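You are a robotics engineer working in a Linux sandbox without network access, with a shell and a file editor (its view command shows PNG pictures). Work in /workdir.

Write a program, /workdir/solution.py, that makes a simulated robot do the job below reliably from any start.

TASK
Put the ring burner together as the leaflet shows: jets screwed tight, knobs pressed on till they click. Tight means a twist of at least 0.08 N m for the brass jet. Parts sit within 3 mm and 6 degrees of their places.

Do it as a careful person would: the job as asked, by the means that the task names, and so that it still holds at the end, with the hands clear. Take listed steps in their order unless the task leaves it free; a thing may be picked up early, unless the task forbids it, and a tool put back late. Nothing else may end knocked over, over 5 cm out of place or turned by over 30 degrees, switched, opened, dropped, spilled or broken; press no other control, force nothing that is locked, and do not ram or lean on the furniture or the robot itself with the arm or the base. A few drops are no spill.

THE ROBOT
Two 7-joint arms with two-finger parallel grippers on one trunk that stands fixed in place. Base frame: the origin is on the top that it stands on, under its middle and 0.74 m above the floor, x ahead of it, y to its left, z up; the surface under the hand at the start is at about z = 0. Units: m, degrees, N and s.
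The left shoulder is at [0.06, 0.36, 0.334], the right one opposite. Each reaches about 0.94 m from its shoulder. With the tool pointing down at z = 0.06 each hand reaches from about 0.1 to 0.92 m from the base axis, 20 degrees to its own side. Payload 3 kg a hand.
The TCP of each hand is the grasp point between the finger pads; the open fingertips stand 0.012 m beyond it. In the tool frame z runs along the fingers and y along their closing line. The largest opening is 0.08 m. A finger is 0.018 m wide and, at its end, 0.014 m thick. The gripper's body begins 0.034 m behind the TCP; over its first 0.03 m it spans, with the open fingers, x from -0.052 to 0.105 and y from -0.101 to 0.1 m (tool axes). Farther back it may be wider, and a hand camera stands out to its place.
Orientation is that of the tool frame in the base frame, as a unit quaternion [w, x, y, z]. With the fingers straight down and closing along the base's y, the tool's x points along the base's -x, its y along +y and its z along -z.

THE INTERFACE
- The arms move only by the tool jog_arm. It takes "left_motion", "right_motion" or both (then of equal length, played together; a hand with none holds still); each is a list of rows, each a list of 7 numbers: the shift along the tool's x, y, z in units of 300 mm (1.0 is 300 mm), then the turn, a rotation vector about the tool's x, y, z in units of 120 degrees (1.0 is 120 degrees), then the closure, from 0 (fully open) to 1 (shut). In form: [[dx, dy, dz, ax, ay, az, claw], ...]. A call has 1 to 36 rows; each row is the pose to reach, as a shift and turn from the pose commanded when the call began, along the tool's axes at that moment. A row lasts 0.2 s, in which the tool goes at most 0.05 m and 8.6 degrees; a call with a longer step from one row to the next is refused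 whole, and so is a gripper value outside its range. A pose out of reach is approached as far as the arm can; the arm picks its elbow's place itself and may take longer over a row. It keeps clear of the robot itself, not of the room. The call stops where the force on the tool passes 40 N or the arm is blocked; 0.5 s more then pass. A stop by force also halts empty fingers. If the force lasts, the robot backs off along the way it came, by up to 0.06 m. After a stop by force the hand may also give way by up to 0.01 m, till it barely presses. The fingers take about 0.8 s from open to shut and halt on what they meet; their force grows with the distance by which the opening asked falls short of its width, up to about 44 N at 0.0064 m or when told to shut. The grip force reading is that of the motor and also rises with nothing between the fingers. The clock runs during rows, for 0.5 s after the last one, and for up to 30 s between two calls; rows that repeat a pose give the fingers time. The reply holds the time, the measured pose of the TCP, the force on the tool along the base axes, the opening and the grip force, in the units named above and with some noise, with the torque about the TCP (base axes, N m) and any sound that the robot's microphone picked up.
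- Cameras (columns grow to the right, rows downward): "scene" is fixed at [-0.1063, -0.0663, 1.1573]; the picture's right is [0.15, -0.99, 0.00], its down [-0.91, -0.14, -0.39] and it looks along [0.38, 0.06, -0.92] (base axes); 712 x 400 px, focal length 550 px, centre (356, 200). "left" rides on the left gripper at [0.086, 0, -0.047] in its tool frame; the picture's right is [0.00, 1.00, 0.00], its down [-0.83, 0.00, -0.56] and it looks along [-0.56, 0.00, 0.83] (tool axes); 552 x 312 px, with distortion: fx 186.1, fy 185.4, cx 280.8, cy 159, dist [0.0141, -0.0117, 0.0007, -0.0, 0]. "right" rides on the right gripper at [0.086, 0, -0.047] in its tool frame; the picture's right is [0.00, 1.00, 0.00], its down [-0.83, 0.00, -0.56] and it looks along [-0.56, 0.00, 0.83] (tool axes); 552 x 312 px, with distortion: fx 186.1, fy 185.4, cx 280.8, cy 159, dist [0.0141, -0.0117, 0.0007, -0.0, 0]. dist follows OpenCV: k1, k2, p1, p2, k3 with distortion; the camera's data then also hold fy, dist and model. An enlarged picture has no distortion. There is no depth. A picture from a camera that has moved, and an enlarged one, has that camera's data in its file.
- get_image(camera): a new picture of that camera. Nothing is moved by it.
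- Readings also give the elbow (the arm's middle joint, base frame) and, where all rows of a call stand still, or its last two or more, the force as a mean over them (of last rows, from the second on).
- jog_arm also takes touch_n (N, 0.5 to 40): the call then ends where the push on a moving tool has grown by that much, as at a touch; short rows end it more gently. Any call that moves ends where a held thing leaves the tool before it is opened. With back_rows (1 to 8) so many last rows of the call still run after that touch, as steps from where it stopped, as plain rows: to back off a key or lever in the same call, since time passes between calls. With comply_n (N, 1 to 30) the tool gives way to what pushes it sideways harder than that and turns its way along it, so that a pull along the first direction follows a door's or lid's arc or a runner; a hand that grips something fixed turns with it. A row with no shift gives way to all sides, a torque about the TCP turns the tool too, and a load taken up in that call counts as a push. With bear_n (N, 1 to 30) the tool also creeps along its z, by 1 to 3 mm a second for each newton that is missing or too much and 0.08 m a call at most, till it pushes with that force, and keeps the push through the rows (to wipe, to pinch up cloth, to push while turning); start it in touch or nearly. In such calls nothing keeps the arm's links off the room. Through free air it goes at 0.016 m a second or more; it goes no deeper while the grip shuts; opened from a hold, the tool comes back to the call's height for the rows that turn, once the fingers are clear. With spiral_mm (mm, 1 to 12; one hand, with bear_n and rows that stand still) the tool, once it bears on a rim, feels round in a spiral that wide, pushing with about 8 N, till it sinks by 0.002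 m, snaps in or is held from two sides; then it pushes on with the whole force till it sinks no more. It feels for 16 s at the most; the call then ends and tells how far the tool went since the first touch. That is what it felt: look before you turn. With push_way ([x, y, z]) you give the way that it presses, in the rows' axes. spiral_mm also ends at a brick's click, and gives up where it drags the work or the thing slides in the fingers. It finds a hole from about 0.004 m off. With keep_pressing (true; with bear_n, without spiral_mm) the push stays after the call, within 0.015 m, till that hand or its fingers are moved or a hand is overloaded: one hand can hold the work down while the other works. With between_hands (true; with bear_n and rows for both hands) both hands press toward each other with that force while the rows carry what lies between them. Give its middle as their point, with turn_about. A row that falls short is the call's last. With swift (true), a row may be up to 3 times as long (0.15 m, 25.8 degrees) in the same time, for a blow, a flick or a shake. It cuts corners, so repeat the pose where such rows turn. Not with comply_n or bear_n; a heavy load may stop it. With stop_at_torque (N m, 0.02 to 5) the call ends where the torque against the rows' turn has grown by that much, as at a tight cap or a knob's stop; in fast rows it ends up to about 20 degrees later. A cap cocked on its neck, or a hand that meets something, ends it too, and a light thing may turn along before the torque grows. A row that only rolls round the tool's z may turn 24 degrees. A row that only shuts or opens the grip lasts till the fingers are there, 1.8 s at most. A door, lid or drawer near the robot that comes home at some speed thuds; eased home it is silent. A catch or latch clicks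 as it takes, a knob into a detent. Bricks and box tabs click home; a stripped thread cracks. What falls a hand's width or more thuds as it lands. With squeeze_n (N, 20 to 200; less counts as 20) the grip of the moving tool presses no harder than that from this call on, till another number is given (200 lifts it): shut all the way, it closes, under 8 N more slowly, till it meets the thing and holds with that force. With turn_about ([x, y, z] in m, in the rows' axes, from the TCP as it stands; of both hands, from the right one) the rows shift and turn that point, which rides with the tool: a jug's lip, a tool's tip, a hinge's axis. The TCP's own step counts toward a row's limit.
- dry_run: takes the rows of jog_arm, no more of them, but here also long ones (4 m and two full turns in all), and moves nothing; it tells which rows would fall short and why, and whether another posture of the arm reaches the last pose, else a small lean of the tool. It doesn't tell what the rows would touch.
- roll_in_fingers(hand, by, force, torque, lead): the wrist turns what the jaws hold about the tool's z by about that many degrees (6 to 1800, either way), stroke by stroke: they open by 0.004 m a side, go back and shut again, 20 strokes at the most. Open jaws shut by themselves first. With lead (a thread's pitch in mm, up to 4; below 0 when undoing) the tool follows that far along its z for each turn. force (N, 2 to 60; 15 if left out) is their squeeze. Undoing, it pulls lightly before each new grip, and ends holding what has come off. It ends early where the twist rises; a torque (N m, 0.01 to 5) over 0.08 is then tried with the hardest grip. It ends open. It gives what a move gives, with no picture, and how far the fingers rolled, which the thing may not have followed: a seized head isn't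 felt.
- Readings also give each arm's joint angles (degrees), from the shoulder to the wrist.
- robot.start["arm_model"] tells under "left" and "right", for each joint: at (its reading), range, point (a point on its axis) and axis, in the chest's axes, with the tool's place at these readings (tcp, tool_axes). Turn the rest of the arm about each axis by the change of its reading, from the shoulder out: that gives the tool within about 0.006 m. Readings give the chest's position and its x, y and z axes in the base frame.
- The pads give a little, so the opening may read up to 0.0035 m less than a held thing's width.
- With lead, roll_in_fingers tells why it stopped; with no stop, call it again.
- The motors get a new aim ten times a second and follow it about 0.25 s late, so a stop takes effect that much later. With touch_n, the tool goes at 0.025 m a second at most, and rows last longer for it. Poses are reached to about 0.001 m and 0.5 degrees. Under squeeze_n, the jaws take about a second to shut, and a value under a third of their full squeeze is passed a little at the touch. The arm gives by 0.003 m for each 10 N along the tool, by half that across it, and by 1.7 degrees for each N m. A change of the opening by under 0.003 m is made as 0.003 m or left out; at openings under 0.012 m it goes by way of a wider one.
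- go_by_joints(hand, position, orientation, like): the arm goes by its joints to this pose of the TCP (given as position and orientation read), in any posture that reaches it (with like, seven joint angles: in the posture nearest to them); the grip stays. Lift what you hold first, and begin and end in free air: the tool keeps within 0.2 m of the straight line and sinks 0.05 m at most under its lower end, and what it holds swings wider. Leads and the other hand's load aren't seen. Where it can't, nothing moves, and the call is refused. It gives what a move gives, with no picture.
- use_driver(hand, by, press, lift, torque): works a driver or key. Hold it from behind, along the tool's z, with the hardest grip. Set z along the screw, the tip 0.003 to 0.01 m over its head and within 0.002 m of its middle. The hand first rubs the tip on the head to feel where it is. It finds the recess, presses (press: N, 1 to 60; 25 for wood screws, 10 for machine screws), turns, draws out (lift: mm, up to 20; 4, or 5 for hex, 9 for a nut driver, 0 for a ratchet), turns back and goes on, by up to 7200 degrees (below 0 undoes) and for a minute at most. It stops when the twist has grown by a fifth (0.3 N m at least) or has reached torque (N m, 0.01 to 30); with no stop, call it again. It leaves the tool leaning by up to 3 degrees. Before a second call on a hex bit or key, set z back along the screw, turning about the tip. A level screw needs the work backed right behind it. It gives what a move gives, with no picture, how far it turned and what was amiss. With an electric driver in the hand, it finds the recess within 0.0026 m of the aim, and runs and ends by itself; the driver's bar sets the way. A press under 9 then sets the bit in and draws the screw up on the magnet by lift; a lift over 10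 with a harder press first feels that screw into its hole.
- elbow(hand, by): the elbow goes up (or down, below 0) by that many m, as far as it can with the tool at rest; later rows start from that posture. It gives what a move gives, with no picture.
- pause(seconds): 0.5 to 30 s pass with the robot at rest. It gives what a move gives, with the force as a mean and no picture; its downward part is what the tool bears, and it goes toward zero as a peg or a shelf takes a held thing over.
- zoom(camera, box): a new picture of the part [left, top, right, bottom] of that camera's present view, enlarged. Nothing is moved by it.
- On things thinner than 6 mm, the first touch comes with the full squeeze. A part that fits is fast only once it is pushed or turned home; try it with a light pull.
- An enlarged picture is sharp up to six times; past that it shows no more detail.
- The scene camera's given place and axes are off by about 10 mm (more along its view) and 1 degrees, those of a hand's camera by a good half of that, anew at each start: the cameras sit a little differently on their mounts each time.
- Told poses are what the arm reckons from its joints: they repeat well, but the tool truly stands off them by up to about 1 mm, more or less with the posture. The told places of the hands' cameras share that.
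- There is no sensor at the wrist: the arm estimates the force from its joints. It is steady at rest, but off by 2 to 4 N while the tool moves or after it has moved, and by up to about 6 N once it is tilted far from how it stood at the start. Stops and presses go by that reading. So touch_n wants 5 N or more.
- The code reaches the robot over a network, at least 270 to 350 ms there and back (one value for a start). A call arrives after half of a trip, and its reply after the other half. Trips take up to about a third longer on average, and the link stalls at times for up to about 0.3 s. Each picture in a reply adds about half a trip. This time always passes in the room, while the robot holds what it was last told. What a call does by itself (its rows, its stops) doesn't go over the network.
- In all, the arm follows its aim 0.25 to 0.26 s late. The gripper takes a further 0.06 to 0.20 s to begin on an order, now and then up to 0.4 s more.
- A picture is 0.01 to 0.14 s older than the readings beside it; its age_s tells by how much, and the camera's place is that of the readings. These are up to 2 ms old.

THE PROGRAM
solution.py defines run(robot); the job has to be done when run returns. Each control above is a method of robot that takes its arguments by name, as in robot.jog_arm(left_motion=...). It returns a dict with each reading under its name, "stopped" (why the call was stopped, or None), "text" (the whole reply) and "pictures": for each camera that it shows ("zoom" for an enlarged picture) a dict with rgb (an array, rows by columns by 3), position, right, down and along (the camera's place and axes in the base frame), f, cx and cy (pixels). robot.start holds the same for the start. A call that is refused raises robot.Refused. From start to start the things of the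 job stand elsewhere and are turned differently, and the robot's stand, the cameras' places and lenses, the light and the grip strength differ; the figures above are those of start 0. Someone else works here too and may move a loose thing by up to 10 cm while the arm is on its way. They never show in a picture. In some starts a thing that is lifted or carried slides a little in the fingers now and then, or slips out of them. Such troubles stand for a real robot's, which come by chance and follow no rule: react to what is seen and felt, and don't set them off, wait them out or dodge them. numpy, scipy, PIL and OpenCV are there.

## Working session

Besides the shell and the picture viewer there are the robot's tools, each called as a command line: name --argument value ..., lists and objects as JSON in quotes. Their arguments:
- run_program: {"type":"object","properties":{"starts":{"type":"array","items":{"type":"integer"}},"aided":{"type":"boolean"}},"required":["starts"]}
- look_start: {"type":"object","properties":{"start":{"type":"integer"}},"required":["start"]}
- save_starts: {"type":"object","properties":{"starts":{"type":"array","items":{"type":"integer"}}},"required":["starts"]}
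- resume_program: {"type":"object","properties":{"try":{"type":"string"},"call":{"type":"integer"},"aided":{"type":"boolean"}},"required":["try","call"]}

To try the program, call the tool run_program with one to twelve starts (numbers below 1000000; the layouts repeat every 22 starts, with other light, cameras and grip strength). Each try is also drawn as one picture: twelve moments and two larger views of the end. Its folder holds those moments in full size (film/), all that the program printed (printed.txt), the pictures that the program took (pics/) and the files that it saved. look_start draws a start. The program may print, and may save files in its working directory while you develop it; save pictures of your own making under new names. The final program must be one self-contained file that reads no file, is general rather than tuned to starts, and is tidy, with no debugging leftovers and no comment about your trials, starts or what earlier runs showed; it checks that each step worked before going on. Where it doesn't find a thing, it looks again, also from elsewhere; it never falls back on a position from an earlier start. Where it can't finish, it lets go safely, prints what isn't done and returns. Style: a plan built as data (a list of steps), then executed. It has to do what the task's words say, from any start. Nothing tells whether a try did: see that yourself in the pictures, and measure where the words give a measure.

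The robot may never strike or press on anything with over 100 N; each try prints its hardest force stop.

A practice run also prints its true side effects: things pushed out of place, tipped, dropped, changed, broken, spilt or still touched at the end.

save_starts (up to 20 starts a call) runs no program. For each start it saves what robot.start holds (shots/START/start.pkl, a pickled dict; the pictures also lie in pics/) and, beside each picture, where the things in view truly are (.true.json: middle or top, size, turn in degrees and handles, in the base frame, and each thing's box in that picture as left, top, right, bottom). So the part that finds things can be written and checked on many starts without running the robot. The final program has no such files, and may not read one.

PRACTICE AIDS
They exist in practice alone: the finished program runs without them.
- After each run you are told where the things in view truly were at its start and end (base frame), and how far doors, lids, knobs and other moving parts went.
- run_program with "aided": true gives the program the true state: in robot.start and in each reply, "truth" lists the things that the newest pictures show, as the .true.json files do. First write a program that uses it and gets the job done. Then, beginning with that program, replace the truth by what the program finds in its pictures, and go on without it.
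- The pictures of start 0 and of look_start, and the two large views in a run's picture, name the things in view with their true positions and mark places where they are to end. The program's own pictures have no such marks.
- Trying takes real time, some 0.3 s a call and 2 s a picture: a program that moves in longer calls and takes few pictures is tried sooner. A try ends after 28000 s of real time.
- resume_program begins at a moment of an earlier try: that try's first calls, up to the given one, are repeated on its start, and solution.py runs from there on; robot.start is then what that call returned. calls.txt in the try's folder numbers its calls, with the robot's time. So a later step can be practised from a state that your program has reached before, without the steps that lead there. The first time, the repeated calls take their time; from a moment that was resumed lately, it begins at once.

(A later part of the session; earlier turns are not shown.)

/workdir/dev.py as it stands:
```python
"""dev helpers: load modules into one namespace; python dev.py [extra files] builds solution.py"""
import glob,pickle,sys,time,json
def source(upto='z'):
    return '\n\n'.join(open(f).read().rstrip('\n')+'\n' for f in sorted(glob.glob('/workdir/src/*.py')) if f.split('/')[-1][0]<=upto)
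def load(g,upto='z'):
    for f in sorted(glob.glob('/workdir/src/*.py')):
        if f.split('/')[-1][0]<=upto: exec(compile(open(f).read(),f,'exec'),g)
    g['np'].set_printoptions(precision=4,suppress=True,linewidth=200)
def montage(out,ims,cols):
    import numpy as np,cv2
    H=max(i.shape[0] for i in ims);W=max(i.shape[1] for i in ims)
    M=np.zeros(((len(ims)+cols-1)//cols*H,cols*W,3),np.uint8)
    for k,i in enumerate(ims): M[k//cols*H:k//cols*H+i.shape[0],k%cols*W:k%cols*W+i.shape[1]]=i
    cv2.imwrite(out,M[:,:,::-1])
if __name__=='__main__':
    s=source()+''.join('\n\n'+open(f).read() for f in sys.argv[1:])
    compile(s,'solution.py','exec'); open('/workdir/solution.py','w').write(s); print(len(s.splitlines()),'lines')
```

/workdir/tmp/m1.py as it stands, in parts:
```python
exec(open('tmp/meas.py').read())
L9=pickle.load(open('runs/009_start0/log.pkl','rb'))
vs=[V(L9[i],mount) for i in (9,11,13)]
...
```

run_program --starts '[0,2,19]' --aided true

```text
start 0: the program ran to its end; ended at 99 s after 73 calls; force stops 0; side effects: none; picture: runs/011_start0/film.png
truly, at the start (base frame, m): burner frame middle [0.362, -0.035, 0.041], turned -90.0 degrees; mixing tube middle [0.205, 0.257, 0.027], turned -107.0 degrees; copper air collar middle [0.201, 0.4, 0.016], turned 0.0 degrees; mixing tube middle [0.143, 0.118, 0.032], turned 144.0 degrees; copper air collar middle [0.266, 0.278, 0.019], turned -71.0 degrees; mixing tube middle [0.142, -0.047, 0.032], turned -132.0 degrees; copper air collar middle [0.293, 0.411, 0.017], turned 157.0 degrees; burner ring middle [0.504, 0.364, 0.019], turned -53.0 degrees; centre burner cup middle [0.205, 0.2, 0.019], turned 161.0 degrees; brass flame ring middle [0.521, -0.396,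 0.018], turned -88.0 degrees; brass flame cap middle [0.396, 0.175, 0.019], turned 54.0 degrees; pan support middle [0.27, -0.3, 0.056], turned 0.0 degrees; pan support middle [0.27, -0.348, 0.056], turned 0.0 degrees; pan support middle [0.27, -0.396, 0.056], turned 0.0 degrees; pan support middle [0.27, -0.444, 0.056], turned 0.0 degrees; brass jet middle [0.39, -0.22, 0.022], turned -90.0 degrees
truly, at the end (base frame, m): burner frame middle [0.362, -0.035, 0.041], turned -90.0 degrees; mixing tube middle [0.205, 0.257, 0.027], turned -107.0 degrees; copper air collar middle [0.201, 0.4, 0.016], turned 0.0 degrees; mixing tube middle [0.143, 0.118, 0.032], turned 144.0 degrees; copper air collar middle [0.266, 0.278, 0.019], turned -71.0 degrees; mixing tube middle [0.142, -0.047, 0.032], turned -132.0 degrees; copper air collar middle [0.293, 0.411, 0.017], turned 157.0 degrees; burner ring middle [0.504, 0.364, 0.019], turned -53.0 degrees; centre burner cup middle [0.205, 0.2, 0.019], turned 161.0 degrees; brass flame ring middle [0.521, -0.396, 0.018], turned -88.0 degrees; brass flame cap middle [0.396, 0.175, 0.019], turned 54.0 degrees; brass jet middle [0.39, -0.22, 0.022], turned -90.0 degrees; brass jet middle [0.507, -0.201, 0.018], turned -45.0 degrees; brass jet middle [0.366, -0.253, 0.018], turned 133.0 degrees; red valve knob middle [0.146, -0.159, 0.011], turned -62.0 degrees; red valve knob middle [0.134, 0.02, 0.011], turned -16.0 degrees
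left 0.48 [ 47. -28.   0. 151. -20.  80. -36.] [0.3097 0.5311 0.2963] [ 0.   -0.5  -0.87] 4.1
left 0.24 [-47. -28.  -0. 151.  20.  80.  35.] [0.3099 0.1888 0.2961] [ 0.    0.5  -0.87] 9.3
left 0.0 [-61.   7.  -3. 113.  13.  88.  22.] [ 0.3103 -0.0513  0.2961] [ 0.    0.5  -0.86] 13.6
left (-170, 0, 190) [-59.   6.  -2. 142.   0.  32. -46.] [ 0.2929 -0.0575  0.1533] [-0. -0. -1.] 18.7
left (-60, -130, 190) [-64.   9.  -0. 138.   0.  33. 175.] [ 0.2772 -0.0909  0.153 ] [ 0.01 -0.   -1.  ] 25.2
left (-60, 130, 190) [-54.  -3.   1. 154. -20.  16.  40.] [0.3445 0.0032 0.1761] [ 0.07 -0.25 -0.97] 30.0
left (60, 0, 210) [-53.  11.  -3. 130.   1.  38.  94.] [ 0.3656 -0.0781  0.1729] [ 0.   -0.01 -1.  ] 33.5
left (-60, 0, 230) [-67.  20.   0. 117.  20.  68.  27.] [ 0.3075 -0.0835  0.1565] [ 0.13  0.48 -0.87] 37.4
right -0.64 [-64.  -5.   4. 128.  15.  84.  25.] [ 0.31   -0.6907  0.2966] [ 0.    0.5  -0.87] 44.1
right -0.42 [-38. -37.  -1. 158.  22.  79.  43.] [ 0.3101 -0.4708  0.2962] [ 0.    0.5  -0.87] 48.1
right -0.2 [ 50. -22.   1. 146. -19.  81. -32.] [ 0.31   -0.1486  0.2966] [ 0.   -0.5  -0.87] 52.9
right (-170, 0, 190) [ 53.  -2.   4. 153.  -1.  30.  42.] [ 0.2936 -0.0128  0.1529] [ 0.01 -0.   -1.  ] 58.2
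right (-60, -130, 190) [ 39.  -4.  -0. 154.  -0.  29.  -6.] [ 0.3805 -0.104   0.1529] [ 0. -0. -1.] 62.3
right (-60, 130, 190) [ 49.  10.   2. 136.  -1.  34.  97.] [0.381  0.0338 0.1531] [ 0.01  0.   -1.  ] 67.1
right (60, 0, 210) [ 38.   3.  13. 142.  -1.  35. -99.] [0.3647 0.0075 0.1731] [ 0. -0. -1.] 73.2
right (-60, 0, 230) [ 62.  12.   2. 130. -22.  64. -27.] [0.3065 0.0141 0.1568] [ 0.13 -0.49 -0.86] 77.3
real 78.63540649414062 1798491532.9868999

start 2: the program ran to its end; ended at 102 s after 75 calls; force stops 0; side effects: none; picture: runs/011_start2/film.png
truly, at the start (base frame, m): burner frame middle [0.362, -0.235, 0.041], turned -90.0 degrees; mixing tube middle [0.153, 0.111, 0.032], turned -179.0 degrees; copper air collar middle [0.237, 0.219, 0.015], turned 3.0 degrees; mixing tube middle [0.213, 0.0, 0.042], turned -69.0 degrees; copper air collar middle [0.142, 0.005, 0.009], turned -133.0 degrees; mixing tube middle [0.166, -0.077, 0.032], turned 35.0 degrees; copper air collar middle [0.177, -0.247, 0.015], turned -6.0 degrees; burner ring middle [0.495, 0.115, 0.019], turned -2.0 degrees; centre burner cup middle [0.311, -0.049, 0.019], turned -86.0 degrees; brass flame ring middle [0.44, -0.61, 0.018], turned -105.0 degrees; brass flame cap middle [0.49, -0.045, 0.019], turned -90.0 degrees; pan support middle [0.27, -0.5, 0.056], turned 0.0 degrees; pan support middle [0.27, -0.548, 0.056], turned 0.0 degrees; pan support middle [0.27, -0.596, 0.056], turned 0.0 degrees; pan support middle [0.27, -0.644, 0.056], turned 0.0 degrees; brass jet middle [0.39, -0.42, 0.022], turned -90.0 degrees
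truly, at the end (base frame, m): burner frame middle [0.362, -0.235, 0.041], turned -90.0 degrees; mixing tube middle [0.153, 0.111, 0.032], turned -179.0 degrees; copper air collar middle [0.237, 0.219, 0.015], turned 3.0 degrees; mixing tube middle [0.213, 0.0, 0.042], turned -69.0 degrees; copper air collar middle [0.142, 0.005, 0.009], turned -133.0 degrees; mixing tube middle [0.166, -0.077, 0.032], turned 35.0 degrees; copper air collar middle [0.177, -0.247, 0.015], turned -6.0 degrees; burner ring middle [0.495, 0.115, 0.019], turned -2.0 degrees; centre burner cup middle [0.311, -0.049, 0.019], turned -86.0 degrees; brass flame ring middle [0.44, -0.61, 0.018], turned -105.0 degrees; brass flame cap middle [0.49, -0.045, 0.019], turned -90.0 degrees; pan support middle [0.27, -0.5, 0.056], turned 0.0 degrees; pan support middle [0.27, -0.548, 0.056], turned 0.0 degrees; pan support middle [0.27, -0.596, 0.056], turned 0.0 degrees; brass jet middle [0.39, -0.42, 0.022], turned -90.0 degrees; brass jet middle [0.445, -0.451, 0.018], turned 16.0 degrees
left 0.48 [ 47. -28.   0. 151. -20.  80. -35.] [0.31   0.5311 0.2966] [ 0.   -0.5  -0.87] 4.3
left 0.24 [-46. -28.  -0. 151.  20.  80.  36.] [0.3098 0.1888 0.296 ] [ 0.    0.5  -0.86] 9.4
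left 0.0 [-60.   7.  -4. 113.  13.  88.  22.] [ 0.3097 -0.0511  0.2963] [ 0.    0.5  -0.86] 13.5
left (-170, 0, 190) [-69.  28.   0. 107.  -1.  44. -68.] [ 0.296  -0.2352  0.1532] [-0.   -0.01 -1.  ] 19.0
left (-60, -130, 190) [-40.  51. -43.  76.  36.  82. 184.] [ 0.3199 -0.2702  0.1761] [-0.    0.26 -0.96] 26.1
left (-60, 130, 190) [-59.  20.  -4. 122.  -5.  24.  17.] [ 0.3447 -0.1973  0.1768] [ 0.06 -0.25 -0.97] 32.2
left (60, 0, 210) [-62.  37.  -3.  88.   2.  54.  85.] [ 0.3655 -0.2782  0.1732] [ 0.   -0.01 -1.  ] 36.2
left (-60, 0, 230) [-53.  43.  -4.  80. -22.  75. -47.] [ 0.3706 -0.236   0.1567] [-0.5  -0.   -0.87] 41.0
right -0.64 [-64.  -5.   4. 128.  15.  84.  25.] [ 0.3103 -0.6901  0.2967] [-0.    0.5  -0.87] 46.9
right -0.42 [-38. -37.  -1. 158.  22.  79.  43.] [ 0.3102 -0.4707  0.2961] [ 0.    0.5  -0.87] 50.8
right -0.2 [ 50. -22.   1. 146. -18.  81. -32.] [ 0.3099 -0.1484  0.296 ] [ 0.   -0.5  -0.86] 56.0
right (-170, 0, 190) [ 56. -12.   3. 169. -19.  51. -16.] [ 0.2098 -0.1848  0.1162] [-0.   -0.5  -0.86] 60.8
right (-60, -130, 190) [  0.   2.  -1. 152.  -1.  56.  -0.] [ 0.3706 -0.3644  0.116 ] [-0.5  -0.01 -0.87] 65.7
right (-60, 130, 190) [ 30.  12.   4. 138.  18.  57.  20.] [ 0.371  -0.1051  0.116 ] [-0.5  -0.   -0.87] 70.1
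right (60, 0, 210) [ 32.  12.  -1. 135. -24.  59. -27.] [ 0.453  -0.1856  0.136 ] [-0.14 -0.48 -0.86] 74.5
right (-60, 0, 230) [ 24.  -2.  -6. 148.   9.  63.  11.] [ 0.3705 -0.2345  0.1563] [-0.5  -0.01 -0.87] 78.5
real 79.75549006462097 1798491532.947554

start 19: the program ran to its end; ended at 94 s after 73 calls; force stops 0; side effects: none; picture: runs/011_start19/film.png
truly, at the start (base frame, m): burner frame middle [0.361, 0.065, 0.041], turned -90.0 degrees; mixing tube middle [0.163, 0.515, 0.032], turned -79.0 degrees; copper air collar middle [0.283, 0.495, 0.019], turned -10.0 degrees; mixing tube middle [0.149, 0.266, 0.032], turned 5.0 degrees; copper air collar middle [0.158, 0.145, 0.009], turned -75.0 degrees; mixing tube middle [0.145, 0.44, 0.032], turned -107.0 degrees; copper air collar middle [0.193, 0.342, 0.019], turned 136.0 degrees; burner ring middle [0.475, 0.491, 0.019], turned -56.0 degrees; centre burner cup middle [0.295, 0.255, 0.019], turned -90.0 degrees; brass flame ring middle [0.496, -0.32, 0.018], turned -120.0 degrees; brass flame cap middle [0.49, 0.255, 0.019], turned -90.0 degrees; pan support middle [0.269, -0.2, 0.056], turned 0.0 degrees; pan support middle [0.269, -0.248, 0.056], turned 0.0 degrees; pan support middle [0.269, -0.296, 0.056], turned 0.0 degrees; pan support middle [0.269, -0.344, 0.056], turned 0.0 degrees; brass jet middle [0.45, -0.113, 0.019], turned -141.0 degrees
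truly, at the end (base frame, m): burner frame middle [0.361, 0.065, 0.041], turned -90.0 degrees; copper air collar middle [0.283, 0.495, 0.019], turned -10.0 degrees; mixing tube middle [0.149, 0.266, 0.032], turned 5.0 degrees; copper air collar middle [0.158, 0.145, 0.009], turned -75.0 degrees; copper air collar middle [0.193, 0.342, 0.019], turned 136.0 degrees; burner ring middle [0.475, 0.491, 0.019], turned -56.0 degrees; centre burner cup middle [0.295, 0.255, 0.019], turned -90.0 degrees; brass flame ring middle [0.496, -0.32, 0.018], turned -120.0 degrees; brass flame cap middle [0.49, 0.255, 0.019], turned -90.0 degrees; brass jet middle [0.45, -0.113, 0.019], turned -141.0 degrees; brass jet middle [0.469, -0.153, 0.019], turned -81.0 degrees; brass jet middle [0.39, -0.13, 0.019], turned -122.0 degrees; red valve knob middle [0.171, -0.119, 0.011], turned -11.0 degrees; white work board middle [0.36, 0.065, 0.016], turned -90.0 degrees; burner leaflet middle [0.633, 0.065, 0.133], turned -90.0 degrees
left 0.48 [ 47. -28.   0. 151. -20.  80. -36.] [0.3095 0.5309 0.2965] [ 0.01 -0.5  -0.87] 4.2
left 0.24 [-47. -28.  -0. 151.  20.  80.  36.] [0.3102 0.189  0.296 ] [ 0.    0.5  -0.87] 9.8
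left 0.0 [-59.   7.  -5. 113.  13.  88.  22.] [ 0.3098 -0.0514  0.2962] [ 0.    0.5  -0.87] 14.1
left (-170, 0, 190) [-51.  -6.  -2. 157.  -1.  29. -38.] [0.2931 0.0431 0.1525] [-0.01 -0.   -1.  ] 19.2
left (-60, -130, 190) [-48.   7.  -0. 140.  -0.  33. -93.] [ 0.3813 -0.0036  0.1528] [-0.  0. -1.] 23.5
left (-60, 130, 190) [-38.  -6.   4. 158.   1.  29.   9.] [0.3812 0.1343 0.1532] [-0. -0. -1.] 28.4
left (60, 0, 210) [-50.   0.   2. 146.  -0.  34. 102.] [0.3654 0.0221 0.173 ] [-0.  0. -1.] 32.6
left (-60, 0, 230) [-57.   8.  -5. 136.  24.  62.  27.] [0.3065 0.0166 0.1559] [ 0.13  0.49 -0.87] 36.7
right -0.64 [-64.  -5.   4. 128.  15.  84.  25.] [ 0.3101 -0.6907  0.2961] [-0.01  0.5  -0.87] 42.9
right -0.42 [-38. -37.  -1. 158.  22.  79.  43.] [ 0.3103 -0.4708  0.296 ] [-0.    0.5  -0.87] 46.8
right -0.2 [ 50. -22.   1. 146. -18.  81. -32.] [ 0.3099 -0.1491  0.2964] [-0.   -0.5  -0.87] 51.8
right (-170, 0, 190) [ 62.   9.   0. 136.  -1.  34.  48.] [0.2935 0.0876 0.1535] [ 0.01 -0.   -1.  ] 57.4
right (-60, -130, 190) [ 53.   0.   1. 150.  18.  17. -38.] [0.3439 0.027  0.1767] [ 0.07  0.25 -0.97] 61.9
right (-60, 130, 190) [  63.   13.    3.  132.   -1.   36. -174.] [0.2762 0.1215 0.1534] [-0. -0. -1.] 67.2
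right (60, 0, 210) [ 55.  15.   2. 125.  -1.  40. -92.] [0.3649 0.1077 0.173 ] [ 0.01 -0.   -1.  ] 71.7
right (-60, 0, 230) [ 68.  25.   0. 110. -18.  71. -27.] [0.307  0.1142 0.1556] [ 0.13 -0.49 -0.86] 76.1
real 77.26887011528015 1798491533.0551708
```

```bash
cd /workdir; ls runs; for d in $(ls -d runs/* | tail -3); do tail -1 $d/printed.txt; tail -1 $d/calls.txt; done
```

```text
002_start1
004_start0
005_start0
006_start0
007_start0
008_start0
009_start0
010_start0
011_start0
011_start19
011_start2
real 78.63540649414062 1798491532.9868999
73 99.0 s zoom
real 77.26887011528015 1798491533.0551708
73 93.8 s zoom
real 79.75549006462097 1798491532.947554
75 101.5 s zoom
```

```bash
cd /workdir && cat > tmp/lm.py <<'E'
import sys,pickle,numpy as np,cv2
# log montage: out run cols scale filter
L=pickle.load(open(sys.argv[2]+'/log.pkl','rb')); cols=int(sys.argv[3]); sc=float(sys.argv[4]); f=sys.argv[5:]
if isinstance(L,dict): L=L['log']
ims=[]
for i,p in enumerate(L):
    if (f and (p['tag'] in f or str(i) in f)) or (not f and not p['tag'].endswith('_w')):
        rgb=p['rgb'] if p['rgb'].ndim==3 else cv2.imdecode(p['rgb'],1)
        im=cv2.resize(rgb[:,:,::-1].copy(),None,fx=sc,fy=sc,interpolation=cv2.INTER_CUBIC if sc>1 else cv2.INTER_AREA)
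        cv2.putText(im,f"{i} {p['tag']}",(3,14),0,0.5,(0,255,255),1); ims.append(im)
H=max(i.shape[0] for i in ims);W=max(i.shape[1] for i in ims)
M=np.zeros(((len(ims)+cols-1)//cols*H,cols*W,3),np.uint8)
for k,i in enumerate(ims): M[k//cols*H:k//cols*H+i.shape[0],k%cols*W:k%cols*W+i.shape[1]]=i
cv2.imwrite(sys.argv[1],M)
E
python tmp/lm.py tmp/a.png runs/011_start19 6 0.58; python - <<'E'
import pickle
d=pickle.load(open('/workdir/runs/011_start19/log.pkl','rb'))
print([round(p['f']) for p in d['log']]); print(len(d['truth'])); 
for t in d['truth']: 
    if t['name'][0] in 'wr' or 'leaf' in t['name'] or 'jet' in t['name']: print(t)
E
ls -la runs/011_start19; du -sh runs/011_start19; cat runs/011_start19/calls.txt | head -12
```

```text
[456, 495, 454, 496, 498, 457, 494, 454, 498, 456, 499, 457, 339, 279, 275, 346, 365, 348, 495, 456, 494, 450, 500, 458, 496, 452, 457, 500, 454, 496, 336, 485, 332, 345, 362, 347]
16
{'name': 'brass jet', 'centre': [0.45, -0.113, 0.019], 'size': [0.017, 0.017, 0.024], 'yaw': -141.0, 'tilt': 90, 'foot_top_z': [0.01, 0.027]}
total 8204
drwxr-xr-x  4 agent agent    4096 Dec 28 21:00 .
drwxr-xr-x 13 agent agent    4096 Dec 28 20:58 ..
-rw-r--r--  1 agent agent    1281 Jan  1  1970 calls.txt
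drwxr-xr-x  2 agent agent    4096 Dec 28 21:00 film
-rw-r--r--  1 agent agent 1409745 Jan  1  1970 film.png
-rw-r--r--  1 agent agent 6922367 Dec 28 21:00 log.pkl
drwxr-xr-x  2 agent agent    4096 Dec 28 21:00 pics
-rw-r--r--  1 agent agent    1667 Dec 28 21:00 printed.txt
-rw-r--r--  1 agent agent   33362 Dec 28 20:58 solution.py
19M	runs/011_start19
1 3.2 s go_by_joints
2 5.6 s go_by_joints
3 5.9 s zoom
4 6.4 s zoom
5 6.9 s zoom
6 7.4 s zoom
7 11.3 s go_by_joints
8 11.6 s zoom
9 12.1 s zoom
10 12.6 s zoom
11 13.0 s zoom
12 15.5 s go_by_joints
```

View /workdir/tmp/a.png

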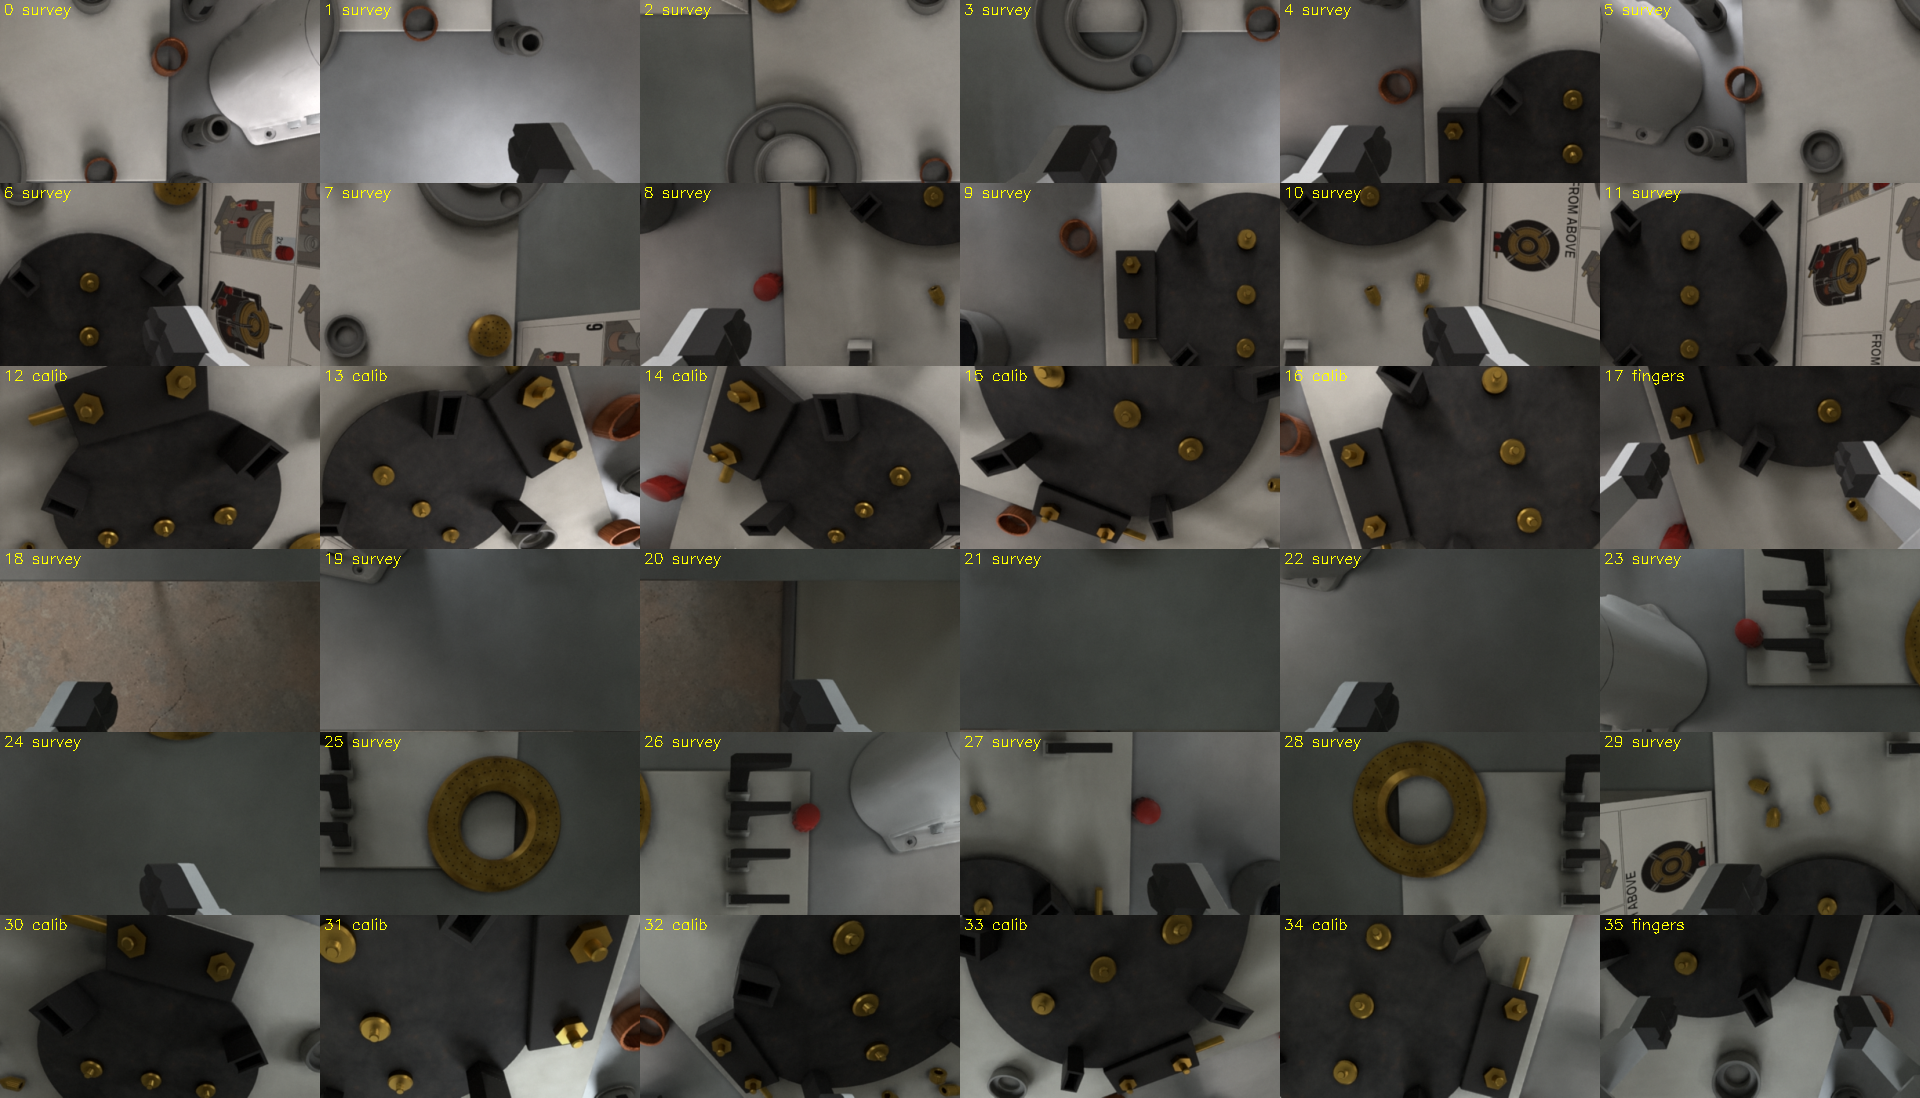

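```bash
cd /workdir && sed -i '/^            print(arm.name/d' exp6.py && python dev.py exp6.py
```

```text
715 lines
```

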